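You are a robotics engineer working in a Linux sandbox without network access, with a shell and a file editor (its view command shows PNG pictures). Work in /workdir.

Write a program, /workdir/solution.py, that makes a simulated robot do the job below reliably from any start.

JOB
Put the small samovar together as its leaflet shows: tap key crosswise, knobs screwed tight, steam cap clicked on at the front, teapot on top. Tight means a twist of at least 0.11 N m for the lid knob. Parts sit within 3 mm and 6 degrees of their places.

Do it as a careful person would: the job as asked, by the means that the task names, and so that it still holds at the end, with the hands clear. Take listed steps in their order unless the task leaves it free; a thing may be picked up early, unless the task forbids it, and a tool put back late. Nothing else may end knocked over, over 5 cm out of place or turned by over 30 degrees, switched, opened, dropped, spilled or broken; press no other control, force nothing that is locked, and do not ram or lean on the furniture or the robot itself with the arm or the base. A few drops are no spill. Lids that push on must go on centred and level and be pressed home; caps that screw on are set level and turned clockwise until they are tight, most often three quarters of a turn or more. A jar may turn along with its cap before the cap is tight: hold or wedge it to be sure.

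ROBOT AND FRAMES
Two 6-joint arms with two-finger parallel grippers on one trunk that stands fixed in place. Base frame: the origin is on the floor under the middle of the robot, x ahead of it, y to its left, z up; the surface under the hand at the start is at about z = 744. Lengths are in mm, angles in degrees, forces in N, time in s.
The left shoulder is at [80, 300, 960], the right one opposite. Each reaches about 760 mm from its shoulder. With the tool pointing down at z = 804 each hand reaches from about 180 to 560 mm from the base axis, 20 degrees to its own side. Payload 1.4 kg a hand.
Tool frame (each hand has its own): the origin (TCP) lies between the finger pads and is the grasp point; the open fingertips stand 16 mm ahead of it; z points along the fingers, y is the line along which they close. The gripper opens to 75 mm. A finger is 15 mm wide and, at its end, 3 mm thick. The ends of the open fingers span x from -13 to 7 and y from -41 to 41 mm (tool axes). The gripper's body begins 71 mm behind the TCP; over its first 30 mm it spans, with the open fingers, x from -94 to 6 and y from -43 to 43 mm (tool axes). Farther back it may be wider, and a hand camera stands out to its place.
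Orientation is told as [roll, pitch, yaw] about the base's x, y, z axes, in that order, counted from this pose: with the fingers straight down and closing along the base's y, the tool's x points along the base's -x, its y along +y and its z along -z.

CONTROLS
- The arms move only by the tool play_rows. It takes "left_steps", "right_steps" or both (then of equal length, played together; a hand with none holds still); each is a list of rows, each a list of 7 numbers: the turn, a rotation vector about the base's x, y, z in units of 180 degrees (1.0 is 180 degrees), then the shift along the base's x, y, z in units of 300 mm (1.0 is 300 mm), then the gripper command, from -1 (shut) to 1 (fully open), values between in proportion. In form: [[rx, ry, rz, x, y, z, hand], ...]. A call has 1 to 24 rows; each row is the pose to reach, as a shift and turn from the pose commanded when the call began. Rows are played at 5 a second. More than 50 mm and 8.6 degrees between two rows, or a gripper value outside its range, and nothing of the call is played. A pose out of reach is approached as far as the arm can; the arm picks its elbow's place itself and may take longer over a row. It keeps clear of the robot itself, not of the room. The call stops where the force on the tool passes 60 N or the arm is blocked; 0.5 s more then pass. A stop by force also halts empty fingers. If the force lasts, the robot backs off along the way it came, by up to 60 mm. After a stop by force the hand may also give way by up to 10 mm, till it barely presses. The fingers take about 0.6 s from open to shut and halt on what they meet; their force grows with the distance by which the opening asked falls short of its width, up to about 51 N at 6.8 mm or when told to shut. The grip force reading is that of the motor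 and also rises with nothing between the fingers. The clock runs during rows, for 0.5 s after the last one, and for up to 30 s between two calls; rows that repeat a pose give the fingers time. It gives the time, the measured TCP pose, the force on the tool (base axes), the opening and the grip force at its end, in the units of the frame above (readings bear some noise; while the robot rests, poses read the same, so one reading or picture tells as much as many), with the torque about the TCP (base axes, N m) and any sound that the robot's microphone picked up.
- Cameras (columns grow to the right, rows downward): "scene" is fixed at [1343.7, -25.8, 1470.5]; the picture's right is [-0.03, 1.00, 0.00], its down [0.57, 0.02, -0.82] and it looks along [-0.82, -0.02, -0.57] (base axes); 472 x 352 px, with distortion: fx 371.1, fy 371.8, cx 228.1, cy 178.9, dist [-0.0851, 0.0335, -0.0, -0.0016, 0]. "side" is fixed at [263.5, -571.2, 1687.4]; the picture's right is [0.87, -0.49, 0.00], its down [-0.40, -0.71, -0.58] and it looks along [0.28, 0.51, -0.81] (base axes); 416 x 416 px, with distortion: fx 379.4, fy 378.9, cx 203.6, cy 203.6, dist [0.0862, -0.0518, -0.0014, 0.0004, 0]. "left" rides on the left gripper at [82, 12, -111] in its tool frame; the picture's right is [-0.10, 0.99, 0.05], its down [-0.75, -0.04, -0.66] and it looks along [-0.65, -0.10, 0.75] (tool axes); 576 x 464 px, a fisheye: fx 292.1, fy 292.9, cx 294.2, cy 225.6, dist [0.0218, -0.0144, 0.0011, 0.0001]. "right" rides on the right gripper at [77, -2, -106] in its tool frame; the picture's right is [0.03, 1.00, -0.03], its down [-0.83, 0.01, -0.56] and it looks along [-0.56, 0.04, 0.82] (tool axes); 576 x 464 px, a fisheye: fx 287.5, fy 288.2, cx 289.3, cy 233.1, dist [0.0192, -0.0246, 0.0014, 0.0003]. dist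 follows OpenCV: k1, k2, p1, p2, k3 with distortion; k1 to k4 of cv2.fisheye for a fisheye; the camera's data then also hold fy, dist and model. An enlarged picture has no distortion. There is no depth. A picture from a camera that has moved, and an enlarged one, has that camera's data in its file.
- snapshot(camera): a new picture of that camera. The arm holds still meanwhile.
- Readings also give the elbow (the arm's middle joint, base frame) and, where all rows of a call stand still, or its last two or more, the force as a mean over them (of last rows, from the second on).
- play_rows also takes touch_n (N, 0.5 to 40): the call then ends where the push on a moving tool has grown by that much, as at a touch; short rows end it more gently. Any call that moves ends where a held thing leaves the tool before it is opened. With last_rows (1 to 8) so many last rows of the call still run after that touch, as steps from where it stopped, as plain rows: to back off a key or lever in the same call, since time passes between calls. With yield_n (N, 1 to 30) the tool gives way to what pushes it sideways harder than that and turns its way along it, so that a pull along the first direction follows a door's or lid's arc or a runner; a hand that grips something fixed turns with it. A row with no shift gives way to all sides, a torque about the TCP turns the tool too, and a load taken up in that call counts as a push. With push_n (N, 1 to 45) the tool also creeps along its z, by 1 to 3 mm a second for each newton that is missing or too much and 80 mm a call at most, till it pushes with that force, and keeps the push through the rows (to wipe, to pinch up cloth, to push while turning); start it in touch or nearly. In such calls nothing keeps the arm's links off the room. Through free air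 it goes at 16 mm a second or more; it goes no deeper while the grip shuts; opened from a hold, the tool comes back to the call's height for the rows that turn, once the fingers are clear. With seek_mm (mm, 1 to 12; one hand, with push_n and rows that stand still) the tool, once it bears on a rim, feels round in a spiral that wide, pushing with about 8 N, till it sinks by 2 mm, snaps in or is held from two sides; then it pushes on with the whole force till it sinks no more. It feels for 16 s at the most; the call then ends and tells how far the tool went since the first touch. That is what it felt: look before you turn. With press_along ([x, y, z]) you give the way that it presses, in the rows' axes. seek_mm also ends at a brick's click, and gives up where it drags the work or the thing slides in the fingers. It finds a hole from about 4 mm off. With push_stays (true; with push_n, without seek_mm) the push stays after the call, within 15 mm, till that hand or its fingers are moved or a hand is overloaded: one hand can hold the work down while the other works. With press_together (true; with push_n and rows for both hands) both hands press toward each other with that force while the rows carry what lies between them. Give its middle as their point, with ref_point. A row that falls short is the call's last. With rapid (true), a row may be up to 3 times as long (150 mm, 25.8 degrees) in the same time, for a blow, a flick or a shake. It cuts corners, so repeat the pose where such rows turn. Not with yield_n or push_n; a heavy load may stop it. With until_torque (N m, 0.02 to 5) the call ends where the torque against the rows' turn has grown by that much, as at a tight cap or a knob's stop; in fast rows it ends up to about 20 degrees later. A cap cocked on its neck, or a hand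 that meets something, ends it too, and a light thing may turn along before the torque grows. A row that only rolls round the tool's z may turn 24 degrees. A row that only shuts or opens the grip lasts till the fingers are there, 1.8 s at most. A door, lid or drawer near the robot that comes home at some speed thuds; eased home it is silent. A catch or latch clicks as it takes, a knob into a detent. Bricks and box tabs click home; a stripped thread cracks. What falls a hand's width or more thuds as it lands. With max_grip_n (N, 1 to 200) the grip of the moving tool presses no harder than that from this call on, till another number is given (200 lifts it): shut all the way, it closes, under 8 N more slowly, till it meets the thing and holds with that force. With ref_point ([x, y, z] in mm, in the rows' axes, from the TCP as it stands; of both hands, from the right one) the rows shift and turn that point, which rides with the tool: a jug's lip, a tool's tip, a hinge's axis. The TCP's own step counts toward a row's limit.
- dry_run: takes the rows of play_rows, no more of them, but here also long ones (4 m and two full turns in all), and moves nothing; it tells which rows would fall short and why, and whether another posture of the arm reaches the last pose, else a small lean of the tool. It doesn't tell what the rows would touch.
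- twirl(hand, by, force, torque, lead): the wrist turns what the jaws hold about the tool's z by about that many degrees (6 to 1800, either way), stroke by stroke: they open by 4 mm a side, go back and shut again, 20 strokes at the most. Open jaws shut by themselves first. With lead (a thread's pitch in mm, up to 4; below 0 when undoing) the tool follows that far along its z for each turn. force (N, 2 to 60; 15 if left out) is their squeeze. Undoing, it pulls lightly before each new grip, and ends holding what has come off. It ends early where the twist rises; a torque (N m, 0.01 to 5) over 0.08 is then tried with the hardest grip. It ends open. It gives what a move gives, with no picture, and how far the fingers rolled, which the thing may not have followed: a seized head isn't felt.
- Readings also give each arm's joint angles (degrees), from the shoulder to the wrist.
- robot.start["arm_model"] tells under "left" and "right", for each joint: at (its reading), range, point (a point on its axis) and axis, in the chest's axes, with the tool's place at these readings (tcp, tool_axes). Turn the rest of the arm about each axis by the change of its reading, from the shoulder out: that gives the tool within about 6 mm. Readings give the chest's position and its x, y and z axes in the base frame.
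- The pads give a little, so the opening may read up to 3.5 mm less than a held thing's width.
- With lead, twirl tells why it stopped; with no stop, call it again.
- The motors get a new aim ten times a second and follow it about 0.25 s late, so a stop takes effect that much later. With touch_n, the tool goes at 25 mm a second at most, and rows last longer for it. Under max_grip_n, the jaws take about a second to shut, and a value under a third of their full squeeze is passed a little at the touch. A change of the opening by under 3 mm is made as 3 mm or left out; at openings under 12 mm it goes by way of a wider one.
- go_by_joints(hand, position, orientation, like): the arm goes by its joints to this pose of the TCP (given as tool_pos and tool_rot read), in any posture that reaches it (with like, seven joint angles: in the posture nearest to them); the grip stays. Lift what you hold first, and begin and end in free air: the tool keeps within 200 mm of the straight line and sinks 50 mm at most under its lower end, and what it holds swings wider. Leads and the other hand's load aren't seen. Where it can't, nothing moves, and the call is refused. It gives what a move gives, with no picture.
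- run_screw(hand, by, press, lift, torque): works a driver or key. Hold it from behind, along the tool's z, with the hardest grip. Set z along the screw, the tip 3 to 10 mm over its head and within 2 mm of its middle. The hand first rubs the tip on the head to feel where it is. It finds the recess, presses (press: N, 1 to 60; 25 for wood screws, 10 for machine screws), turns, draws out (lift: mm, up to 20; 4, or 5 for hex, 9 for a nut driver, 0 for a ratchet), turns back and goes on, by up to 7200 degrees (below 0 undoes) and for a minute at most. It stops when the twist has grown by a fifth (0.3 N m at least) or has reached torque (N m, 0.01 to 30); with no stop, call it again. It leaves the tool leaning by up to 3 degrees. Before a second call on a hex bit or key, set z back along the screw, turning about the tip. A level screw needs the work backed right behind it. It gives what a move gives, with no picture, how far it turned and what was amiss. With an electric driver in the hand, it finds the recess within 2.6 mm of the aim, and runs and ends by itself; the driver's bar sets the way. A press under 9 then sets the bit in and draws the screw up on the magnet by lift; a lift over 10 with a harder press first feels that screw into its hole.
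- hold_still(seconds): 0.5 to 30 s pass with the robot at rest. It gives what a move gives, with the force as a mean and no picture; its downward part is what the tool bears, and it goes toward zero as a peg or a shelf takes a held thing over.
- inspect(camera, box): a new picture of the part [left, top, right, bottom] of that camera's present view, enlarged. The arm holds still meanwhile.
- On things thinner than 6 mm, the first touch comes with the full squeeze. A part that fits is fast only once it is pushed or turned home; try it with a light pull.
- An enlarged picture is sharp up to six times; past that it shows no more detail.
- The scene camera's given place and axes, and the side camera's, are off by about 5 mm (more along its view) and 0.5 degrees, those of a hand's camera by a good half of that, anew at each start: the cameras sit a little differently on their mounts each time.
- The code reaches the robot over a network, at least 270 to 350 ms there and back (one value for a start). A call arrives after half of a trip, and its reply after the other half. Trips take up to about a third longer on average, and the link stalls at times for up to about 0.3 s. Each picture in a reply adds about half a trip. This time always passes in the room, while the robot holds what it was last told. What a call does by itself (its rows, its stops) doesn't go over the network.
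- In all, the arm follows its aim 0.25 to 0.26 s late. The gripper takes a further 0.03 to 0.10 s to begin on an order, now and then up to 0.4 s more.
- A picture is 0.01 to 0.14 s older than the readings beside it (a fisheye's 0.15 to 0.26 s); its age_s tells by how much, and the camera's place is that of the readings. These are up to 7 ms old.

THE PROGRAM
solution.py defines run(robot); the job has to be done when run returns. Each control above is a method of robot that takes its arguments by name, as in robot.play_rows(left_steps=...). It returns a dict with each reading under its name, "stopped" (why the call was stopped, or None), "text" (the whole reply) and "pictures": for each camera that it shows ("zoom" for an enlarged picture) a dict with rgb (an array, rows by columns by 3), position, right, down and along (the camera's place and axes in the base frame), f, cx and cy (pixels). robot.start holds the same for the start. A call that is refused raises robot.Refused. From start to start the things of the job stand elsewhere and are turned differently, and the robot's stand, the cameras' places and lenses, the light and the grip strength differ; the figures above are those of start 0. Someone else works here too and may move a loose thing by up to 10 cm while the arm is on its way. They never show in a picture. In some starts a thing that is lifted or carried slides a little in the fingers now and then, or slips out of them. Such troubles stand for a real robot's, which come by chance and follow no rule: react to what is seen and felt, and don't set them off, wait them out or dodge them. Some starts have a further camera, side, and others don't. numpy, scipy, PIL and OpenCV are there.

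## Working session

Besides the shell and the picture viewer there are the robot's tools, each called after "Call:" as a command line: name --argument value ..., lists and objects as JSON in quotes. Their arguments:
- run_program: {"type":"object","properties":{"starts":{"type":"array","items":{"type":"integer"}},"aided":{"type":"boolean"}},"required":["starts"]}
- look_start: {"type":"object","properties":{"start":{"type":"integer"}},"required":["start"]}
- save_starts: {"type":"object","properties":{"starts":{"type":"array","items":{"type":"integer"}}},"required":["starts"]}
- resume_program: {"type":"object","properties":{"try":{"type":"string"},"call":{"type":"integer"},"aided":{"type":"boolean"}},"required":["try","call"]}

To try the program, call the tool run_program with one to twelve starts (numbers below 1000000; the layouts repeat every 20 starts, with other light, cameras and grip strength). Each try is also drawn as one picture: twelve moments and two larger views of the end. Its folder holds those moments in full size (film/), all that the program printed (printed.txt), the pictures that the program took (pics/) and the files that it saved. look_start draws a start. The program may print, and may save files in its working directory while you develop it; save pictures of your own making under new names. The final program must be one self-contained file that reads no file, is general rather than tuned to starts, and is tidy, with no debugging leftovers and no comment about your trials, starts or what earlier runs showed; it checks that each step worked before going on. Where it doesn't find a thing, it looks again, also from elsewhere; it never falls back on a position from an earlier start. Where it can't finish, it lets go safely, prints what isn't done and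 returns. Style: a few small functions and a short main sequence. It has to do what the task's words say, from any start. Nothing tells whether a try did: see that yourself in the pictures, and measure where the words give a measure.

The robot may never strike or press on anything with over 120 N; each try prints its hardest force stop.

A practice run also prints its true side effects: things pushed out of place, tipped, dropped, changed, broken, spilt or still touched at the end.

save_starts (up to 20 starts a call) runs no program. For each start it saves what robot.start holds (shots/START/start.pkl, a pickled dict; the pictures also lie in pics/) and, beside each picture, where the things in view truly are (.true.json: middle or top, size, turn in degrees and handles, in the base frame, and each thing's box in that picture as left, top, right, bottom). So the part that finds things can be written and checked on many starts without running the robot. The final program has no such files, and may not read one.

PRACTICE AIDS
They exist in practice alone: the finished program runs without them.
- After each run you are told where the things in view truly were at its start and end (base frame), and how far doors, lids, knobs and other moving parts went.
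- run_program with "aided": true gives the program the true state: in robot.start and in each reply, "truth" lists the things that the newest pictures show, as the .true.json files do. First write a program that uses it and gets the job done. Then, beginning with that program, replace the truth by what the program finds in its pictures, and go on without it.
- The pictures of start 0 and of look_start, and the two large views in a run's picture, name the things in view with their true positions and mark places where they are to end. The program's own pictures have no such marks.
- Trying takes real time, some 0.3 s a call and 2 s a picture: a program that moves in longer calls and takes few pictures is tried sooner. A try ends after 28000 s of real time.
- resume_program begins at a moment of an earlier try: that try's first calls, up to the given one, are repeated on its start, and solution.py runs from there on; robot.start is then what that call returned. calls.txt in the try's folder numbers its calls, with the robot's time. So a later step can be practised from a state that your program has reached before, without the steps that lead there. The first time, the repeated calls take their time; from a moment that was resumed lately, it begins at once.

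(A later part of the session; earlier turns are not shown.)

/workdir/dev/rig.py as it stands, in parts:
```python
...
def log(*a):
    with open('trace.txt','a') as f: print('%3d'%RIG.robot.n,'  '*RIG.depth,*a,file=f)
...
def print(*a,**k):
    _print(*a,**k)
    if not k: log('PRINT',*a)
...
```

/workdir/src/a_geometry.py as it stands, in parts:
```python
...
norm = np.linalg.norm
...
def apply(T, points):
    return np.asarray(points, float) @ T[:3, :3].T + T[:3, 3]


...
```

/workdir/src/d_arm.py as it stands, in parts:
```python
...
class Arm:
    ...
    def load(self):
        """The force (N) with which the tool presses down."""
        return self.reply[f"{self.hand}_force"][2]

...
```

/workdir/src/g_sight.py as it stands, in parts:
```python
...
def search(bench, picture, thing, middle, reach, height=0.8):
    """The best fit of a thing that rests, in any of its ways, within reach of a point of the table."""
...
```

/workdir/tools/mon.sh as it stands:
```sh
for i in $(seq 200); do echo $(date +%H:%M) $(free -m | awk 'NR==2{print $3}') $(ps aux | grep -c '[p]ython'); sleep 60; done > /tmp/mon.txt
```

Call:
run_program --starts '[21,41,0,1,4,5,8,9,12,13]' --aided true

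```text
start 21: the program ran to its end; ended at 343 s after 141 calls; force stops 0; side effects: none; picture: runs/029_start21/film.png
truly, at the start (base frame, mm): small samovar middle [479.0, 29.0, 839.0], turned 84.0 degrees; tap key middle [413.0, 144.0, 747.0], turned -26.0 degrees; small samovar lid middle [517.0, 345.0, 764.0], turned 98.0 degrees; samovar crown middle [589.0, -146.0, 767.0], turned -173.0 degrees; spotted teapot middle [533.0, -260.0, 778.0], turned -140.0 degrees; spotted teapot lid middle [429.0, -231.0, 763.0], turned 178.0 degrees; lid knob middle [295.0, 301.0, 759.0], turned 114.0 degrees; lid knob middle [315.0, 277.0, 759.0], turned 37.0 degrees; steam cap middle [443.0, -164.0, 757.0], turned -134.0 degrees; teapot board middle [539.0, -211.0, 745.0], turned -80.0 degrees; samovar lid board middle [405.0, 286.0, 754.0], turned -69.0 degrees; orange t-shirt middle [674.0, -487.0, 771.0], its own corners (two of the hem, then the upper outer ends) [[698.0, -563.0, 740.0], [672.0, -495.0, 740.0], [758.0, -415.0, 740.0], [613.0, -559.0, 740.0]], the middle of its top edge [675.0, -401.0, 744.0], 21% lying open
truly, at the end (base frame, mm): small samovar middle [479.0, 29.0, 839.0], turned 84.0 degrees; tap key middle [148.0, 169.0, 54.0], turned -58.0 degrees; small samovar lid middle [516.0, 345.0, 764.0], turned 97.0 degrees; samovar crown middle [589.0, -146.0, 767.0], turned -173.0 degrees; spotted teapot middle [533.0, -260.0, 778.0], turned -140.0 degrees; spotted teapot lid middle [429.0, -231.0, 763.0], turned 178.0 degrees; lid knob middle [294.0, 302.0, 759.0], turned 117.0 degrees; lid knob middle [314.0, 279.0, 759.0], turned 37.0 degrees; steam cap middle [443.0, -164.0, 757.0], turned -134.0 degrees
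tap key: it is not where it was
tap key: it is not where it was
tap key: it is not where it was
tap key: it is not where it was
tap key: enough
Giving up enough
Not done: tap key, lid, lid knob 1, lid knob 2, steam cap, crown, teapot, teapot lid

start 41: the program ran to its end; ended at 275 s after 112 calls; force stops 0; side effects: none; picture: runs/029_start41/film.png
truly, at the start (base frame, mm): small samovar middle [479.0, 29.0, 839.0], turned 84.0 degrees; tap key middle [396.0, 169.0, 755.0], turned 21.0 degrees; small samovar lid middle [517.0, 345.0, 764.0], turned 98.0 degrees; samovar crown middle [589.0, -146.0, 767.0], turned -173.0 degrees; spotted teapot middle [533.0, -260.0, 778.0], turned -140.0 degrees; spotted teapot lid middle [429.0, -231.0, 763.0], turned 178.0 degrees; lid knob middle [295.0, 301.0, 759.0], turned 114.0 degrees; lid knob middle [315.0, 276.0, 759.0], turned 37.0 degrees; steam cap middle [443.0, -164.0, 757.0], turned -134.0 degrees; teapot board middle [539.0, -211.0, 745.0], turned -80.0 degrees; samovar lid board middle [405.0, 286.0, 754.0], turned -69.0 degrees; orange t-shirt middle [674.0, -487.0, 771.0], its own corners (two of the hem, then the upper outer ends) [[698.0, -563.0, 740.0], [672.0, -495.0, 740.0], [758.0, -415.0, 740.0], [613.0, -559.0, 740.0]], the middle of its top edge [675.0, -401.0, 744.0], 21% lying open
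truly, at the end (base frame, mm): small samovar middle [479.0, 29.0, 839.0], turned 84.0 degrees; tap key middle [396.0, 169.0, 755.0], turned 21.0 degrees; small samovar lid middle [517.0, 345.0, 764.0], turned 98.0 degrees; samovar crown middle [589.0, -146.0, 767.0], turned -173.0 degrees; spotted teapot middle [533.0, -260.0, 778.0], turned -140.0 degrees; spotted teapot lid middle [429.0, -231.0, 763.0], turned 178.0 degrees; lid knob middle [295.0, 301.0, 759.0], turned 114.0 degrees; lid knob middle [315.0, 276.0, 759.0], turned 37.0 degrees; steam cap middle [443.0, -164.0, 757.0], turned -134.0 degrees
tap key: it is not where it was
tap key: it is not where it was
tap key: it is not where it was
tap key: no grasp is in reach
tap key: enough
Giving up enough
Not done: tap key, lid, lid knob 1, lid knob 2, steam cap, crown, teapot, teapot lid

start 0: the program ran to its end; ended at 1962 s after 726 calls; force stops 0; side effects: none; picture: runs/029_start0/film.png
truly, at the start (base frame, mm): small samovar middle [527.0, -11.0, 843.0], turned -101.0 degrees; tap key middle [468.0, 226.0, 781.0], turned -64.0 degrees; small samovar lid middle [633.0, 226.0, 769.0], turned 46.0 degrees; samovar crown middle [596.0, -220.0, 772.0], turned 166.0 degrees; spotted teapot middle [445.0, -308.0, 783.0], turned 128.0 degrees; spotted teapot lid middle [536.0, -271.0, 768.0], turned 12.0 degrees; lid knob middle [537.0, 381.0, 764.0], turned 166.0 degrees; lid knob middle [503.0, 326.0, 764.0], turned 84.0 degrees; steam cap middle [367.0, -210.0, 762.0], turned 10.0 degrees; teapot board middle [466.0, -268.0, 750.0], turned -94.0 degrees; samovar lid board middle [570.0, 275.0, 759.0], turned -109.0 degrees; orange t-shirt middle [518.0, -563.0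, 775.0], its own corners (two of the hem, then the upper outer ends) [[512.0, -642.0, 745.0], [514.0, -569.0, 745.0], [623.0, -529.0, 745.0], [434.0, -606.0, 745.0]], the middle of its top edge [553.0, -483.0, 749.0], 21% lying open
truly, at the end (base frame, mm): small samovar middle [530.0, -10.0, 843.0], turned -103.0 degrees; tap key middle [461.0, 5.0, 838.0], turned -102.0 degrees; small samovar lid middle [561.0, -17.0, 905.0], turned -104.0 degrees; samovar crown middle [562.0, -16.0, 940.0], turned -173.0 degrees; spotted teapot middle [562.0, -17.0, 982.0], turned -104.0 degrees; spotted teapot lid middle [562.0, -17.0, 1020.0], turned 41.0 degrees; lid knob middle [549.0, -68.0, 920.0], turned -167.0 degrees; lid knob middle [574.0, 35.0, 920.0], turned 141.0 degrees; steam cap middle [515.0, -6.0, 912.0], turned 24.0 degrees
The samovar is put together.

start 1: the program ran to its end; ended at 271 s after 110 calls; force stops 0; side effects: none; picture: runs/029_start1/film.png
truly, at the start (base frame, mm): small samovar middle [479.0, 29.0, 839.0], turned 84.0 degrees; tap key middle [393.0, 162.0, 756.0], turned 33.0 degrees; small samovar lid middle [517.0, 345.0, 764.0], turned 98.0 degrees; samovar crown middle [589.0, -146.0, 767.0], turned -173.0 degrees; spotted teapot middle [533.0, -260.0, 778.0], turned -140.0 degrees; spotted teapot lid middle [429.0, -231.0, 763.0], turned 178.0 degrees; lid knob middle [295.0, 301.0, 759.0], turned 115.0 degrees; lid knob middle [315.0, 277.0, 759.0], turned 37.0 degrees; steam cap middle [443.0, -164.0, 757.0], turned -134.0 degrees; teapot board middle [539.0, -211.0, 745.0], turned -80.0 degrees; samovar lid board middle [405.0, 286.0, 754.0], turned -69.0 degrees; orange t-shirt middle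 [674.0, -487.0, 771.0], its own corners (two of the hem, then the upper outer ends) [[698.0, -563.0, 740.0], [672.0, -495.0, 740.0], [758.0, -415.0, 740.0], [613.0, -559.0, 740.0]], the middle of its top edge [675.0, -401.0, 744.0], 21% lying open
truly, at the end (base frame, mm): small samovar middle [478.0, 28.0, 839.0], turned 85.0 degrees; tap key middle [393.0, 162.0, 756.0], turned 33.0 degrees; small samovar lid middle [517.0, 345.0, 764.0], turned 98.0 degrees; samovar crown middle [589.0, -146.0, 767.0], turned -173.0 degrees; spotted teapot middle [533.0, -260.0, 778.0], turned -140.0 degrees; spotted teapot lid middle [429.0, -231.0, 763.0], turned 178.0 degrees; lid knob middle [295.0, 301.0, 759.0], turned 115.0 degrees; lid knob middle [315.0, 277.0, 759.0], turned 37.0 degrees; steam cap middle [443.0, -164.0, 757.0], turned -134.0 degrees
tap key: it is not where it was
tap key: it is not where it was
tap key: it is not where it was
tap key: it is not where it was
tap key: enough
Giving up enough
Not done: tap key, lid, lid knob 1, lid knob 2, steam cap, crown, teapot, teapot lid

start 4: the program ran to its end; ended at 1921 s after 890 calls; force stops 0; side effects: none; picture: runs/029_start4/film.png
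truly, at the start (base frame, mm): small samovar middle [412.0, -231.0, 832.0], turned -101.0 degrees; tap key middle [315.0, 17.0, 772.0], turned -110.0 degrees; small samovar lid middle [461.0, 8.0, 758.0], turned -74.0 degrees; samovar crown middle [395.0, -425.0, 761.0], turned -163.0 degrees; spotted teapot middle [237.0, -468.0, 772.0], turned -39.0 degrees; spotted teapot lid middle [337.0, -542.0, 757.0], turned -96.0 degrees; lid knob middle [341.0, 126.0, 753.0], turned -49.0 degrees; lid knob middle [308.0, 65.0, 753.0], turned 78.0 degrees; steam cap middle [193.0, -379.0, 751.0], turned -151.0 degrees; teapot board middle [272.0, -463.0, 739.0], turned -108.0 degrees; samovar lid board middle [412.0, 47.0, 748.0], turned -106.0 degrees
truly, at the end (base frame, mm): small samovar middle [412.0, -231.0, 832.0], turned -101.0 degrees; tap key middle [344.0, -217.0, 828.0], turned -101.0 degrees; small samovar lid middle [445.0, -239.0, 894.0], turned -101.0 degrees; samovar crown middle [395.0, -425.0, 761.0], turned -163.0 degrees; spotted teapot middle [237.0, -468.0, 772.0], turned -39.0 degrees; spotted teapot lid middle [337.0, -542.0, 757.0], turned -96.0 degrees; lid knob middle [339.0, 125.0, 753.0], turned -138.0 degrees; lid knob middle [319.0, 58.0, 753.0], turned -10.0 degrees; steam cap middle [193.0, -379.0, 751.0], turned -151.0 degrees; orange t-shirt middle [275.0, -757.0, 765.0], its own corners (two of the hem, then the upper outer ends) [[259.0, -835.0, 734.0], [269.0, -763.0, 734.0], [383.0, -735.0, 734.0], [186.0, -790.0, 734.0]], the middle of its top edge [318.0, -682.0, 738.0], 21% lying open; teapot board middle [272.0, -463.0, 739.0], turned -108.0 degrees
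lid knob 1: it does not go into its seat
lid knob 1: it does not go into its seat
lid knob 1: it does not go into its seat
lid knob 1: it does not go into its seat
lid knob 1: enough
Giving up enough
Not done: lid knob 1, lid knob 2, steam cap, crown, teapot, teapot lid

start 5: the program ran to its end; ended at 2152 s after 861 calls; force stops 0; side effects: none; picture: runs/029_start5/film.png
truly, at the start (base frame, mm): small samovar middle [511.0, -179.0, 837.0], turned -110.0 degrees; tap key middle [424.0, 63.0, 775.0], turned 172.0 degrees; small samovar lid middle [613.0, 40.0, 762.0], turned 92.0 degrees; samovar crown middle [545.0, -407.0, 765.0], turned 28.0 degrees; spotted teapot middle [452.0, -474.0, 776.0], turned -153.0 degrees; spotted teapot lid middle [602.0, -491.0, 761.0], turned -68.0 degrees; lid knob middle [450.0, 208.0, 763.0], turned 65.0 degrees; lid knob middle [435.0, 174.0, 763.0], turned 28.0 degrees; steam cap middle [371.0, -385.0, 755.0], turned -57.0 degrees; teapot board middle [479.0, -432.0, 743.0], turned -91.0 degrees; samovar lid board middle [531.0, 103.0, 752.0], turned -116.0 degrees
truly, at the end (base frame, mm): small samovar middle [512.0, -178.0, 837.0], turned -115.0 degrees; tap key middle [449.0, -148.0, 832.0], turned 62.0 degrees; small samovar lid middle [542.0, -191.0, 898.0], turned -116.0 degrees; samovar crown middle [542.0, -193.0, 933.0], turned 80.0 degrees; spotted teapot middle [545.0, -194.0, 975.0], turned -78.0 degrees; spotted teapot lid middle [602.0, -491.0, 761.0], turned -68.0 degrees; lid knob middle [565.0, -143.0, 914.0], turned 12.0 degrees; lid knob middle [519.0, -239.0, 914.0], turned -3.0 degrees; steam cap middle [499.0, -170.0, 906.0], turned -44.0 degrees; orange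 t-shirt middle [509.0, -732.0, 769.0], its own corners (two of the hem, then the upper outer ends) [[505.0, -811.0, 738.0], [505.0, -738.0, 738.0], [613.0, -694.0, 738.0], [427.0, -777.0, 738.0]], the middle of its top edge [541.0, -651.0, 742.0], 21% lying open
teapot: it has slipped out of the fingers
teapot: it is nowhere to be seen
teapot: it is nowhere to be seen
teapot: it is nowhere to be seen
teapot: enough
Giving up enough
Not done: teapot, teapot lid

start 8: the program ran to its end; ended at 1761 s after 669 calls; force stops 0; side effects: none; picture: runs/029_start8/film.png
truly, at the start (base frame, mm): small samovar middle [459.0, -144.0, 830.0], turned -79.0 degrees; tap key middle [332.0, 97.0, 768.0], turned 34.0 degrees; small samovar lid middle [500.0, 194.0, 755.0], turned 166.0 degrees; samovar crown middle [500.0, -348.0, 758.0], turned -93.0 degrees; spotted teapot middle [376.0, -357.0, 769.0], turned 16.0 degrees; spotted teapot lid middle [497.0, -424.0, 754.0], turned 83.0 degrees; lid knob middle [364.0, 253.0, 757.0], turned 129.0 degrees; lid knob middle [358.0, 165.0, 751.0], turned 8.0 degrees; steam cap middle [328.0, -279.0, 749.0], turned -76.0 degrees; samovar lid board middle [439.0, 178.0, 745.0], turned -94.0 degrees; teapot board middle [379.0, -358.0, 736.0], turned -107.0 degrees
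truly, at the end (base frame, mm): small samovar middle [458.0, -146.0, 830.0], turned -79.0 degrees; tap key middle [390.0, -159.0, 825.0], turned -78.0 degrees; small samovar lid middle [491.0, -139.0, 891.0], turned -79.0 degrees; samovar crown middle [490.0, -138.0, 926.0], turned -59.0 degrees; spotted teapot middle [492.0, -136.0, 968.0], turned -79.0 degrees; spotted teapot lid middle [492.0, -135.0, 1006.0], turned 124.0 degrees; lid knob middle [501.0, -191.0, 907.0], turned 98.0 degrees; lid knob middle [481.0, -87.0, 907.0], turned 131.0 degrees; steam cap middle [444.0, -149.0, 899.0], turned -65.0 degrees; orange t-shirt middle [410.0, -655.0, 762.0], its own corners (two of the hem, then the upper outer ends) [[406.0, -734.0, 732.0], [405.0, -662.0, 732.0], [514.0, -618.0, 731.0], [327.0, -701.0, 731.0]], the middle of its top edge [442.0, -575.0, 735.0], 21% lying open; teapot board middle [379.0, -358.0, 736.0], turned -107.0 degrees
The samovar is put together.

start 9: the program ran to its end; ended at 694 s after 297 calls; force stops 0; side effects: none; picture: runs/029_start9/film.png
truly, at the start (base frame, mm): small samovar middle [391.0, -86.0, 830.0], turned 90.0 degrees; tap key middle [325.0, 96.0, 768.0], turned 100.0 degrees; small samovar lid middle [503.0, 169.0, 755.0], turned 69.0 degrees; samovar crown middle [404.0, -325.0, 758.0], turned -111.0 degrees; spotted teapot middle [276.0, -352.0, 769.0], turned -111.0 degrees; spotted teapot lid middle [396.0, -402.0, 754.0], turned -123.0 degrees; lid knob middle [348.0, 232.0, 751.0], turned -57.0 degrees; lid knob middle [334.0, 192.0, 757.0], turned -90.0 degrees; steam cap middle [221.0, -250.0, 749.0], turned 23.0 degrees; teapot board middle [296.0, -349.0, 736.0],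 turned -103.0 degrees; samovar lid board middle [424.0, 161.0, 745.0], turned -103.0 degrees; samovar leaflet middle [689.0, -312.0, 863.0], turned -96.0 degrees
truly, at the end (base frame, mm): small samovar middle [392.0, -88.0, 830.0], turned 88.0 degrees; tap key middle [462.0, -90.0, 825.0], turned 89.0 degrees; small samovar lid middle [360.0, -86.0, 891.0], turned 88.0 degrees; samovar crown middle [404.0, -325.0, 758.0], turned -111.0 degrees; spotted teapot middle [276.0, -352.0, 769.0], turned -111.0 degrees; spotted teapot lid middle [396.0, -402.0, 754.0], turned -123.0 degrees; lid knob middle [350.0, 233.0, 751.0], turned 31.0 degrees; lid knob middle [334.0, 192.0, 757.0], turned -90.0 degrees; steam cap middle [221.0, -250.0, 749.0], turned 23.0 degrees; orange t-shirt middle [300.0, -628.0, 762.0], its own corners (two of the hem, then the upper outer ends) [[287.0, -706.0, 732.0], [294.0, -634.0, 732.0], [407.0, -602.0, 731.0], [213.0, -664.0, 731.0]], the middle of its top edge [340.0, -551.0, 735.0], 21% lying open; teapot board middle [296.0, -349.0, 736.0], turned -103.0 degrees
lid: the left arm has stopped short: stopped in row 6 (left hand): the held thing left the tool; the commanded pose is now the measured one
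lid: it is nowhere to be seen
lid: it is nowhere to be seen
lid: it is nowhere to be seen
lid: enough
Giving up enough
Not done: lid, lid knob 1, lid knob 2, steam cap, crown, teapot, teapot lid

start 12: the program ran to its end; ended at 1683 s after 634 calls; force stops 0; side effects: none; picture: runs/029_start12/film.png
truly, at the start (base frame, mm): small samovar middle [466.0, -224.0, 839.0], turned -90.0 degrees; tap key middle [402.0, -57.0, 778.0], turned 59.0 degrees; small samovar lid middle [615.0, -53.0, 765.0], turned -166.0 degrees; samovar crown middle [558.0, -496.0, 768.0], turned 74.0 degrees; spotted teapot middle [419.0, -495.0, 779.0], turned -122.0 degrees; spotted teapot lid middle [487.0, -427.0, 764.0], turned 154.0 degrees; lid knob middle [428.0, 78.0, 760.0], turned 80.0 degrees; lid knob middle [454.0, 11.0, 766.0], turned -121.0 degrees; steam cap middle [387.0, -374.0, 758.0], turned 58.0 degrees; teapot board middle [435.0, -479.0, 746.0], turned -129.0 degrees; orange t-shirt middle [404.0, -753.0, 772.0], its own corners (two of the hem, then the upper outer ends) [[392.0, -832.0, 741.0], [399.0, -760.0, 741.0], [511.0, -727.0, 741.0], [317.0, -790.0, 741.0]], the middle of its top edge [444.0, -677.0, 745.0], 21% lying open
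truly, at the end (base frame, mm): small samovar middle [466.0, -224.0, 839.0], turned -89.0 degrees; tap key middle [397.0, -224.0, 835.0], turned 91.0 degrees; small samovar lid middle [499.0, -224.0, 901.0], turned -89.0 degrees; samovar crown middle [499.0, -223.0, 936.0], turned 99.0 degrees; spotted teapot middle [500.0, -223.0, 978.0], turned -90.0 degrees; spotted teapot lid middle [500.0, -223.0, 1016.0], turned -176.0 degrees; lid knob middle [498.0, -171.0, 917.0], turned 119.0 degrees; lid knob middle [500.0, -277.0, 917.0], turned -142.0 degrees; steam cap middle [451.0, -224.0, 909.0], turned 69.0 degrees; orange t-shirt middle [404.0, -753.0, 772.0], its own corners (two of the hem, then the upper outer ends) [[392.0, -832.0, 741.0], [399.0, -760.0, 741.0], [511.0, -727.0, 741.0], [317.0, -790.0, 741.0]], the middle of its top edge [444.0, -677.0, 745.0], 21% lying open; teapot board middle [435.0, -479.0, 746.0], turned -129.0 degrees
The samovar is put together.

start 13: the program ran to its end; ended at 2043 s after 822 calls; force stops 0; side effects: none; picture: runs/029_start13/film.png
truly, at the start (base frame, mm): small samovar middle [402.0, 95.0, 843.0], turned -97.0 degrees; tap key middle [300.0, 275.0, 781.0], turned 84.0 degrees; small samovar lid middle [496.0, 378.0, 768.0], turned 166.0 degrees; samovar crown middle [496.0, -115.0, 771.0], turned 99.0 degrees; spotted teapot middle [427.0, -165.0, 782.0], turned 143.0 degrees; spotted teapot lid middle [525.0, -187.0, 767.0], turned -113.0 degrees; lid knob middle [288.0, 442.0, 764.0], turned -171.0 degrees; lid knob middle [294.0, 359.0, 764.0], turned -154.0 degrees; steam cap middle [343.0, -96.0, 762.0], turned 175.0 degrees; teapot board middle [436.0, -153.0, 749.0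], turned -82.0 degrees; orange t-shirt middle [522.0, -428.0, 775.0], its own corners (two of the hem, then the upper outer ends) [[535.0, -506.0, 745.0], [519.0, -435.0, 745.0], [615.0, -368.0, 744.0], [452.0, -491.0, 744.0]], the middle of its top edge [536.0, -342.0, 748.0], 21% lying open; samovar lid board middle [374.0, 373.0, 758.0], turned -79.0 degrees; samovar leaflet middle [755.0, -75.0, 876.0], turned -78.0 degrees
truly, at the end (base frame, mm): small samovar middle [403.0, 95.0, 843.0], turned -98.0 degrees; tap key middle [334.0, 104.0, 838.0], turned 82.0 degrees; small samovar lid middle [435.0, 91.0, 904.0], turned -97.0 degrees; samovar crown middle [435.0, 89.0, 939.0], turned 137.0 degrees; spotted teapot middle [399.0, -156.0, 782.0], turned 144.0 degrees; spotted teapot lid middle [525.0, -187.0, 767.0], turned -113.0 degrees; lid knob middle [428.0, 38.0, 920.0], turned 156.0 degrees; lid knob middle [442.0, 143.0, 920.0], turned 176.0 degrees; steam cap middle [388.0, 97.0, 912.0], turned -136.0 degrees; samovar lid board middle [374.0, 373.0, 758.0], turned -79.0 degrees
lid knob 1: it does not go into its seat
teapot: it is not to be seen over its seat
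teapot: it is not to be seen over its seat
teapot: it is not to be seen over its seat
teapot: it is not to be seen over its seat
teapot: enough
Giving up enough
Not done: teapot, teapot lid
```

```bash
cd /workdir; awk 'NR%8==2' /tmp/mon.txt | tr '\n' '|'; pkill -f mon.sh; echo; grep -n -B14 -m1 "TROUBLE" runs/029_start9/trace.txt | cut -c1-210; echo; grep -n -B22 -m1 "TROUBLE" runs/029_start5/trace.txt | cut -c1-210
```

```text
64- 84      settle l x1 left [0.8 0.7 -2.2 0.3 0.2 0.0] sag [0.3 -1.4 2.6] 
65- 85      see l lid 0.64/430 off [6.5 -7.5 -2.1] slack [0.4 3.5 -0.6 0.8] err[-9.2 -7.3 -2.0] yaw0 tilt0/0
66- 86      play l 15 [-0.2 -2.5 -1.7 0.1 0.1 -0.1]  g63 -> open 63.0 F [0.7 -0.3 -0.3] Mz -0.02
67- 88      settle l x2 left [0.0 -0.3 0.1 -0.1 -0.0 0.1] sag [1.3 -0.2 -0.1] 
68- 89      play l 1 [0.0 0.0 0.0 0.0 0.0 0.0] {'max_grip_n': 30.0} g0 -> open 47.2 F [0.7 0.1 0.3] Mz -0.03
69- 90      play l 6 [4.3 -1.5 38.4 -0.5 -1.0 -0.1]  g0 -> open 47.2 F [0.2 -0.7 -3.9] Mz -0.03
70- 91      held lid 0.64/382 hold [2.4 -0.1 18.6] axis [-42.3 -0.0 -90.6] to goal [258.6 -133.2 -110.7 0.6 1.1 -19.3]
71- 92      play l 12 [-157.2 -262.9 192.2 -4.6 3.1 19.0]  g0 -> open 47.0 F [-0.5 -0.2 -1.3] Mz -0.06
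72- 93      held lid 0.61/392 hold [5.2 -0.1 24.2] axis [-41.7 -0.2 -90.9] to goal [1.3 0.1 77.9 -0.2 -0.2 -0.2]
73- 95      see l samovar 0.49/233 off [2.5 -3.9 -5.6] slack [0.4 3.5 -0.6 0.8] err[-10.4 -4.8 3.5] yaw0 tilt0/0
74- 96      settle l x1 left [-0.1 -0.6 1.5 -0.3 -0.1 0.1] sag [1.3 -0.2 -0.1] 
75- 97      held lid 0.63/392 hold [5.2 -0.1 24.3] axis [-41.8 -0.1 -90.8] to goal [0.9 0.0 59.0 0.5 0.2 -0.1]
76- 99      see l samovar 0.45/226 off [1.2 -5.2 -5.8] slack [0.4 3.5 -0.7 0.8] err[-10.4 -4.7 3.5] yaw1 tilt0/0
77-103      settle l x4 left [-0.0 0.3 -0.2 -0.1 -0.1 0.2] sag [1.0 -1.8 2.4] 
78:106      TROUBLE the left arm has stopped short: stopped in row 6 (left hand): the held thing left the tool; the commanded pose is now the measured one stopped in row 6 (left hand): the held thing left the t

608-690      see r crown 0.69/494 off [0.2 11.4 4.3] slack [0.0 0.2 0.9 -4.4] err[2.4 5.4 4.8] yaw0 tilt0/0
609-690    MISFIT crown [0.5 0.5 -0.3 0.0] true 542 -191 933 y63 t0 / 542 -191 898 y-116 t0 / 512 -178 837 y-115 t0
610-690  === checkpoint crown done
611-690  time 1783.9 real 3199 cpu 63
612-690      plan teapot right lean 40.0 w 46.0 cost 0.4 
613-691      play r 9 [-57.6 -263.2 -119.9 -0.7 -10.3 -31.1]  g75 -> open 75.2 F [0.3 0.3 1.7] Mz -0.07
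614-692      play r 1 [0.0 0.0 0.0 0.0 0.0 0.0]  g60 -> open 61.2 F [-0.1 0.6 0.4] Mz 0.01
615-693      see r teapot 0.53/411 off [4.9 11.0 3.1] slack [0.0 0.2 0.9 -4.4] err[2.5 4.9 5.1] yaw-1 tilt0/0
616-694      play r 3 [5.3 -2.7 -40.9 0.4 0.2 -1.2]  g60 -> open 61.2 F [-1.6 0.3 1.7] Mz 0.09
617-695      settle r x1 left [-0.6 0.2 -1.7 -0.0 0.0 -0.0] sag [-0.1 0.5 2.4] 
618-696      see r teapot 0.47/436 off [4.9 10.3 3.1] slack [0.0 0.2 0.9 -4.3] err[2.5 4.9 5.1] yaw-1 tilt0/0
619-697      play r 15 [0.8 0.4 -1.8 -0.0 0.0 0.0]  g60 -> open 61.2 F [-0.6 0.4 -0.5] Mz 0.00
620-700      settle r x3 left [-0.8 0.6 -1.1 0.0 0.2 -0.1] sag [0.1 -0.5 1.8] 
621-701      play r 1 [0.0 0.0 0.0 0.0 0.0 0.0] {'max_grip_n': 30.0} g0 -> open 45.6 F [0.2 0.7 0.1] Mz -0.03
622-702      play r 6 [4.5 -2.6 37.4 -0.6 -1.3 0.1]  g0 -> open 45.6 F [0.3 -0.5 -2.4] Mz 0.01
623-703      held teapot 0.42/430 hold [18.7 -0.2 31.8] axis [-65.0 -0.5 -76.0] to goal [293.5 42.5 -172.7 0.6 0.7 -37.3]
624-704      play r 11 [83.8 282.8 205.7 -0.2 -0.2 37.3]  g0 -> open 45.6 F [-9.6 -0.6 -7.7] Mz -0.07
625-705      held teapot 0.45/433 hold [18.7 -0.2 31.6] axis [-64.9 0.2 -76.1] to goal [3.1 0.5 36.9 -0.5 -0.4 -0.4]
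626-707      see r lid 0.50/567 off [0.1 9.1 3.8] slack [0.0 0.2 0.9 -4.3] err[1.9 4.9 5.7] yaw-0 tilt0/0
627-709      settle r x2 left [0.2 0.6 0.1 0.1 -0.2 -0.0] sag [0.7 0.4 3.8] 
628-710      held teapot 0.49/438 hold [23.3 -0.3 36.4] axis [-65.3 0.1 -75.7] to goal [1.1 -0.3 7.4 -0.2 0.6 -0.2]
629-712      see r lid 0.51/467 off [-0.0 9.9 3.5] slack [0.0 0.2 0.8 -4.3] err[1.9 4.9 5.7] yaw-0 tilt0/0
630:714      TROUBLE it has slipped out of the fingers stopped in row 4 (right hand): the held thing left the tool; the commanded pose is now the measured oneawk: fatal: cannot open file `/tmp/mon.txt' for reading: No such file or directory
```

```bash
cd /workdir; cat > tools/slides.py <<'E'
import re,glob,sys,numpy as np
for f in sorted(glob.glob('/workdir/runs/%s*/trace.txt'%(sys.argv[1] if len(sys.argv)>1 else ''))):
    last=None; out=[]; n=0
    for l in open(f):
        if 'max_grip_n' in l: last=None
        m=re.match(r'\s*(\d+)\s+held (.*) ([\d.]+)/\d+ hold \[(.*?)\] axis \[(.*?)\]',l)
        if m and float(m[3])>.25:
            v=np.array((m[4]+' '+m[5]).split(),float); n+=last is None
            if last is not None and (np.linalg.norm((v-last)[:3])>1.2 or np.linalg.norm((v-last)[3:])>5): out.append('%s %s d%.1f a%.0f'%(m[1],m[2],np.linalg.norm((v-last)[:3]),np.linalg.norm((v-last)[3:])*.57))
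            last=v
        if 'left the tool' in l: out.append(l.split()[0]+' DROP')
    if n: print(f.split('/')[3],n,'grasps:','; '.join(out))
E
python tools/slides.py
```

```text
011_start7 2 grasps: 
013_start14 3 grasps: 103 lid d1.7 a1
014_start14 1 grasps: 
018_start14 3 grasps: 
018_start3 2 grasps: 88 lid d3.3 a1; 115 DROP
018_start8 4 grasps: 
020_start14 3 grasps: 
020_start3 3 grasps: 
020_start8 3 grasps: 
021_start14 5 grasps: 
021_start3 5 grasps: 
021_start8 4 grasps: 
023_start0 5 grasps: 285 teapot d2.4 a3
023_start12 1 grasps: 
023_start15 1 grasps: 
023_start4 5 grasps: 
023_start7 2 grasps: 
023_start9 3 grasps: 175 DROP
028_start0 5 grasps: 
028_start12 2 grasps: 
028_start15 9 grasps: 34 tap key d1.9 a0; 71 tap key d4.6 a1; 140 lid d6.0 a1
028_start4 2 grasps: 
028_start7 8 grasps: 35 tap key d2.1 a0; 280 lid knob 2 d4.1 a11; 567 teapot d2.3 a0
028_start8 3 grasps: 
029_start0 9 grasps: 118 lid d4.6 a1; 629 crown d1.4 a0; 669 teapot d5.2 a1; 674 teapot d2.5 a0
029_start12 8 grasps: 
029_start13 7 grasps: 34 tap key d1.8 a1
029_start21 1 grasps: 60 tap key d1.3 a1
029_start4 3 grasps: 
029_start5 9 grasps: 118 lid d7.0 a0; 710 teapot d6.6 a0; 714 DROP
029_start8 10 grasps: 
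029_start9 2 grasps: 39 tap key d4.5 a1; 56 tap key d3.2 a0; 93 lid d6.3 a0; 106 DROP; 106 DROP
```

```bash
cd /workdir; awk '/plan lid knob 1/{f=1} f' runs/029_start4/trace.txt | head -62 | cut -c1-200
```

```text
 96      plan lid knob 1 left lean 80.0 w 22.6 cost 4.7 
 97      play r 13 [-215.5 -401.6 80.6 -5.0 -8.5 -68.7]  g63 -> open 63.3 F [-0.7 3.6 -2.5] Mz 0.01
 98      play l 21 [80.3 -789.8 -41.7 3.5 -10.7 -93.8]  g75 -> open 75.0 F [-4.6 11.2 -5.8] Mz 0.04
 99      see l samovar 0.41/344 off [15.4 5.1 -10.1] slack [0.3 3.0 0.2 0.8] err[7.4 -0.0 1.4] yaw-0 tilt0/0
100      play l 8 [94.8 54.0 19.7 -1.6 -3.1 -45.5]  g75 -> open 75.0 F [-8.0 9.2 -5.7] Mz 0.05
101      see l samovar 0.41/348 off [14.1 3.1 -6.7] slack [0.3 3.2 0.1 0.4] err[7.3 -0.6 1.5] yaw1 tilt0/0
102      play l 9 [-96.1 144.4 -204.0 46.3 0.5 -22.4]  g75 -> open 75.0 F [2.0 -3.9 1.0] Mz -0.02
103      play l 1 [0.0 0.0 0.0 0.0 0.0 0.0]  g37 -> open 37.0 F [0.5 0.6 -0.3] Mz 0.01
104      see l lid knob 1 0.64/586 off [21.3 3.3 -9.9] slack [0.3 3.2 0.1 0.4] err[5.6 0.7 -4.5] yaw0 tilt90/90
105      play l 3 [-6.6 2.0 -40.8 -0.2 0.0 -0.5]  g37 -> open 37.0 F [-1.0 2.4 2.2] Mz -0.01
106      settle l x1 left [-0.5 0.8 0.7 0.0 -0.0 -0.0] sag [0.0 0.0 0.0] 
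107      see l lid knob 1 0.57/569 off [21.4 3.0 -9.1] slack [0.3 3.2 0.1 0.4] err[5.6 0.7 -4.5] yaw0 tilt90/90
108      play l 15 [-0.0 0.5 -2.9 0.1 -0.0 0.1]  g37 -> open 37.0 F [0.7 -0.6 -0.4] Mz 0.03
109      settle l x1 left [0.3 -0.4 1.1 0.1 -0.2 0.1] sag [0.0 0.0 0.0] 
110      play l 1 [0.0 0.0 0.0 0.0 0.0 0.0] {'max_grip_n': 200.0} g0 -> open 21.6 F [0.0 0.5 0.6] Mz 0.03
111      play l 5 [-0.0 0.8 31.8 0.1 0.2 -0.1]  g0 -> open 21.6 F [-0.5 0.0 -1.1] Mz 0.03
112      held lid knob 1 0.55/570 hold [3.7 0.1 9.4] axis [-98.4 0.2 -17.6] to goal [-240.9 -186.0 -109.6 89.0 -17.4 0.0]
113      play l 15 [134.5 -229.5 181.8 -92.1 -13.5 28.5]  g0 -> open 21.6 F [0.0 -1.1 -2.6] Mz 0.01
114      held lid knob 1 0.60/533 hold [3.7 0.2 9.5] axis [-98.5 0.7 -17.2] to goal [-0.0 1.3 43.8 -0.2 -0.0 0.0]
116      see l lid 0.57/611 off [19.4 5.6 -7.7] slack [0.3 3.5 0.6 1.3] err[5.3 1.7 -4.2] yaw-0 tilt0/0
117      settle l x1 left [-0.0 0.6 -0.9 0.1 0.0 0.2] sag [0.0 0.0 0.0] 
118      held lid knob 1 0.57/534 hold [3.8 0.1 9.5] axis [-98.5 0.4 -17.3] to goal [0.7 0.4 17.6 -0.3 -0.1 0.0]
120      see l lid 0.57/442 off [18.4 6.7 -7.5] slack [0.4 3.6 0.6 1.4] err[5.3 1.7 -4.2] yaw6 tilt0/0
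121      settle l x1 left [0.5 -0.2 0.7 0.1 0.0 0.1] sag [0.0 0.0 0.0] 
122      held lid knob 1 0.57/534 hold [3.8 0.1 9.5] axis [-98.5 0.4 -17.2] to goal [0.3 -0.2 16.0 -0.2 0.0 0.0]
124      see l lid 0.58/428 off [17.0 6.3 -7.4] slack [0.4 3.7 0.7 1.5] err[5.3 1.7 -4.2] yaw0 tilt0/0
125      settle l x1 left [0.5 0.4 -0.4 0.1 -0.0 0.0] sag [0.0 0.0 0.0] 
126      held lid knob 1 0.59/534 hold [3.8 0.1 9.5] axis [-98.5 0.5 -17.3] to goal [0.8 0.1 17.0 -0.3 0.1 0.0]
128      see l lid 0.58/437 off [18.4 7.0 -6.8] slack [0.4 3.8 0.7 1.5] err[5.3 1.7 -4.2] yaw6 tilt0/0
129      settle l x1 left [0.7 -0.1 -0.5 0.1 0.1 0.2] sag [0.0 0.0 0.0] 
132      lower l x3 left [-0.7 0.8 -5.3 0.8 0.6 -0.1] sag [0.0 0.0 0.0] 5.3
133      play l 4 [0.4 -0.4 20.1 -0.8 -0.6 0.1]  g0 -> open 21.6 F [0.4 -0.3 -2.1] Mz 0.04
134      play l 2 [0.2 1.2 15.8 1.2 0.1 -5.0]  g0 -> open 21.6 F [-1.4 0.6 -3.8] Mz 0.07
135      held lid knob 1 0.60/533 hold [3.8 0.2 9.5] axis [-98.5 0.6 -17.1] to goal [0.4 -0.2 36.8 0.1 0.6 0.0]
137      see l lid 0.48/606 off [17.3 4.4 -6.5] slack [0.4 3.8 0.7 1.5] err[5.3 1.7 -4.2] yaw7 tilt0/0
138      settle l x1 left [-0.1 0.1 0.5 0.1 0.1 0.0] sag [0.0 0.0 0.0] 
139      held lid knob 1 0.58/533 hold [3.8 0.2 9.4] axis [-98.5 0.7 -17.1] to goal [0.1 0.8 16.5 -0.1 0.0 0.0]
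141      see l lid 0.53/465 off [18.0 6.8 -6.9] slack [0.4 3.8 0.7 1.6] err[5.3 1.7 -4.2] yaw1 tilt0/0
142      settle l x1 left [0.1 -0.2 0.4 0.0 -0.1 0.1] sag [0.0 0.0 0.0] 
143      held lid knob 1 0.60/534 hold [3.7 0.1 9.5] axis [-98.5 0.3 -17.3] to goal [-0.1 0.5 16.3 -0.1 -0.1 0.0]
145      see l lid 0.52/473 off [18.5 6.3 -6.2] slack [0.4 3.8 0.7 1.5] err[5.3 1.7 -4.2] yaw-0 tilt0/0
146      settle l x1 left [-0.1 0.1 0.7 0.1 0.1 -0.0] sag [0.0 0.0 0.0] 
149      lower l x3 left [-1.0 1.7 -5.5 0.9 0.8 0.2] sag [0.0 0.0 0.0] 5.5
150      play l 4 [0.6 -1.2 21.4 -0.9 -0.8 -0.2]  g0 -> open 21.6 F [-1.5 1.0 -3.0] Mz 0.10
151      play l 2 [-1.8 1.1 16.4 0.4 1.2 5.2]  g0 -> open 21.6 F [3.5 -3.6 0.3] Mz -0.09
152      held lid knob 1 0.59/533 hold [3.7 0.2 9.5] axis [-98.5 0.7 -17.0] to goal [-1.7 1.0 38.9 0.0 0.3 0.0]
154      see l lid 0.52/594 off [20.0 5.3 -6.3] slack [0.4 3.8 0.7 1.5] err[5.3 1.7 -4.2] yaw-0 tilt0/0
155      settle l x1 left [-0.1 -0.0 -0.9 0.1 0.1 -0.0] sag [0.0 0.0 0.0] 
156      held lid knob 1 0.58/533 hold [3.8 0.2 9.4] axis [-98.5 0.5 -17.1] to goal [0.4 -0.3 17.3 0.1 -0.1 0.0]
158      see l lid 0.57/444 off [19.0 7.0 -6.6] slack [0.4 3.8 0.7 1.5] err[5.3 1.7 -4.2] yaw6 tilt0/0
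159      settle l x1 left [0.1 0.5 0.5 0.1 0.0 0.0] sag [0.0 0.0 0.0] 
160      held lid knob 1 0.58/533 hold [3.8 0.1 9.4] axis [-98.5 0.5 -17.0] to goal [0.8 0.2 16.2 -0.0 0.0 0.0]
162      see l lid 0.59/427 off [17.9 8.2 -7.1] slack [0.4 3.9 0.7 1.6] err[5.3 1.7 -4.2] yaw4 tilt0/0
163      settle l x1 left [0.6 0.1 -0.4 0.2 0.1 0.1] sag [0.0 0.0 0.0] 
164      held lid knob 1 0.58/535 hold [3.8 0.1 9.4] axis [-98.5 0.4 -17.0] to goal [0.4 -0.3 17.5 -0.2 -0.0 0.0]
166      see l lid 0.56/470 off [18.2 7.3 -6.6] slack [0.4 3.9 0.7 1.6] err[5.3 1.7 -4.2] yaw7 tilt0/0
167      settle l x1 left [0.9 -0.4 0.9 -0.1 0.1 0.1] sag [0.0 0.0 0.0] 
170      lower l x3 left [-1.6 1.3 -4.7 0.8 0.6 0.2] sag [0.0 0.0 0.0] 4.7
171      play l 4 [1.2 -0.8 21.5 -0.8 -0.6 -0.3]  g0 -> open 21.6 F [-0.7 -0.6 -1.0] Mz -0.01
172      play l 2 [-0.8 3.0 15.7 1.2 0.1 -4.7]  g0 -> open 21.6 F [-1.3 0.5 -0.9] Mz 0.08
173      held lid knob 1 0.60/533 hold [3.7 0.2 9.5] axis [-98.6 0.6 -16.9] to goal [0.9 -1.4 34.4 -0.0 0.4 0.0]
175      see l lid 0.48/630 off [17.3 4.8 -5.9] slack [0.4 4.0 0.7 1.6] err[5.3 1.7 -4.2] yaw7 tilt0/0
```

```bash
cd /workdir; cat tools/fits.py tools/raw.py; python tools/fits.py 029_4:116 029_4:120 029_4:124 029_4:137
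```

```text
import sys,glob,cv2,numpy as np
sys.path.insert(0,'/workdir/dev')
from vis import tile
ims=[]; sc=.8; cols=4
for a in sys.argv[1:]:
    if a[0]=='x': sc=float(a[1:]); cols=int(3.3/sc); continue
    run,ns=a.split(':')
    for n in ns.split(','):
        for f in sorted(glob.glob(f'/workdir/runs/{run.replace("_","_start")}/fits/{int(n):03d}_*')):
            im=cv2.imread(f)[...,::-1]; ims+=[im[:,k:k+480] for k in range(0,im.shape[1],480)]
tile(ims,'/tmp/o.jpg',min(cols,len(ims)),sc)
import sys,cv2,pickle,numpy as np
sys.path.insert(0,'/workdir/dev')
from vis import tile
ims=[]; size=600; crop=1.; cols=3
for a in sys.argv[1:]:
    if a[0]=='s': size=int(a[1:]); cols=max(1,1600//size); continue
    if a[0]=='c': crop=float(a[1:]); continue
    run,ns=a.split(':'); ns=[int(n) for n in ns.split(',')]
    f=open(f'/workdir/runs/{run.replace("_","_start")}/log.pks','rb')
    while 1:
        try: e=pickle.load(f)
        except EOFError: break
        if 'pic' in e and e['n'] in ns:
            im=cv2.imdecode(e['pic']['rgb'],1); h,w=im.shape[:2]; r=int(min(h,w)*crop/2)
            im=im[h//2-r:h//2+r,w//2-r:w//2+r]
            if e['cam'] in('left','right'): im=im[::-1,::-1]
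            ims.append(cv2.resize(im,(size,size),interpolation=cv2.INTER_CUBIC))
tile(ims,'/tmp/o.jpg',min(cols,len(ims)),1)
```

View /tmp/o.jpg

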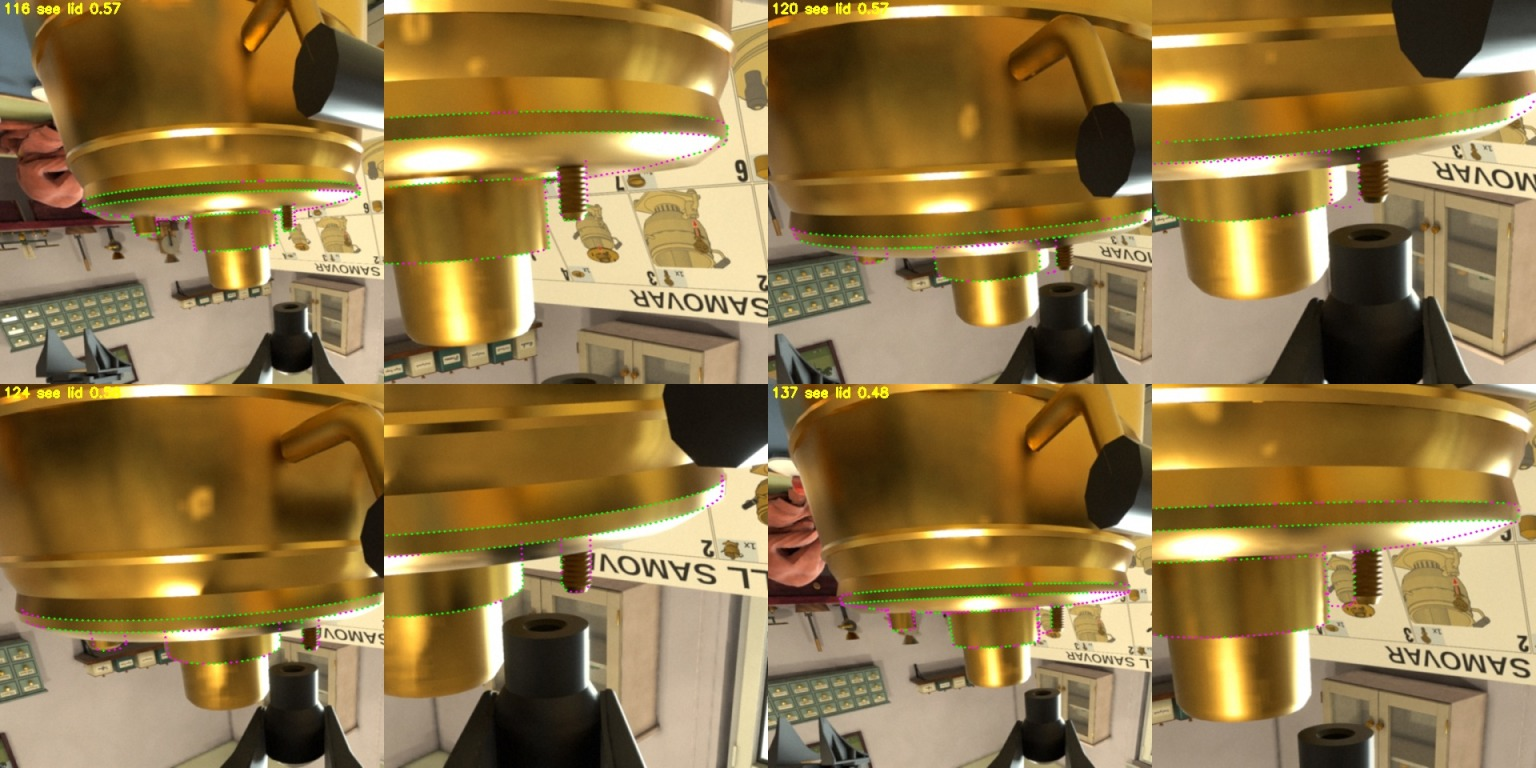

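```bash
cd /workdir; cat > tools/knobs.py <<'E'
import re,sys,glob,pickle,numpy as np
from scipy.spatial.transform import Rotation as Ro
for d in sorted(glob.glob('/workdir/runs/%s*'%sys.argv[1])):
    want={}; lean=None
    for l in open(d+'/trace.txt'):
        m=re.search(r'plan (lid knob \d|steam cap|\w+) (\w+) lean (\S+)',l)
        if m: name,hand,lean=m.groups()
        if ' settle ' in l: n=int(l.split()[0])
        if ' see ' in l: yaw=re.search(r'yaw(\S+)',l); yaw=yaw and yaw[1]
        if ' lower ' in l and ('knob' in name or 'cap' in name): want[n]=(name,hand,lean,float(l.split()[-1]),yaw)
    f=open(d+'/log.pks','rb'); k=0
    while 1:
        try: e=pickle.load(f)
        except EOFError: break
        if e['call']=='play_rows' and e['n'] in want and e.get('truth'):
            name,hand,lean,left,yaw=want[e['n']]; P=np.array(e['st'][hand+'_tool_pos'])
            L=[t for t in e['truth'] if t['name']=='small samovar lid']; K=[t for t in e['truth'] if t['name']==name.rstrip(' 12')]
            if not L or not K: continue
            K=min(K,key=lambda t:np.linalg.norm(t['centre']-P)); L=L[0]
            s=np.array(L['centre'])+Ro.from_euler('z',L['yaw'],degrees=True).apply({'1':[-52.6,0,0],'2':[52.6,0,0],'p':[0,-48,0]}[name[-1]])
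            y=Ro.from_euler('xyz',e['st'][hand+'_tool_rot'],degrees=True).apply([0,1,0]); a=np.cross(y,[0,0,1]); v=K['centre']-s
            k+=1
            if np.linalg.norm(v[:2])<30 and k<int(sys.argv[2]): print(d[-11:],e['n'],name,hand[0],lean,'ahead %.1f side %.1f'%(v@a,v@y),'tilt',K['tilt'],'yaw',yaw,'left',left)
E
python tools/knobs.py 02[89] 14
```

```text
Traceback (most recent call last):
  File "/workdir/tools/knobs.py", line 10, in <module>
    if ' lower ' in l and ('knob' in name or 'cap' in name): want[n]=(name,hand,lean,float(l.split()[-1]),yaw)
                                     ^^^^
NameError: name 'name' is not defined
```

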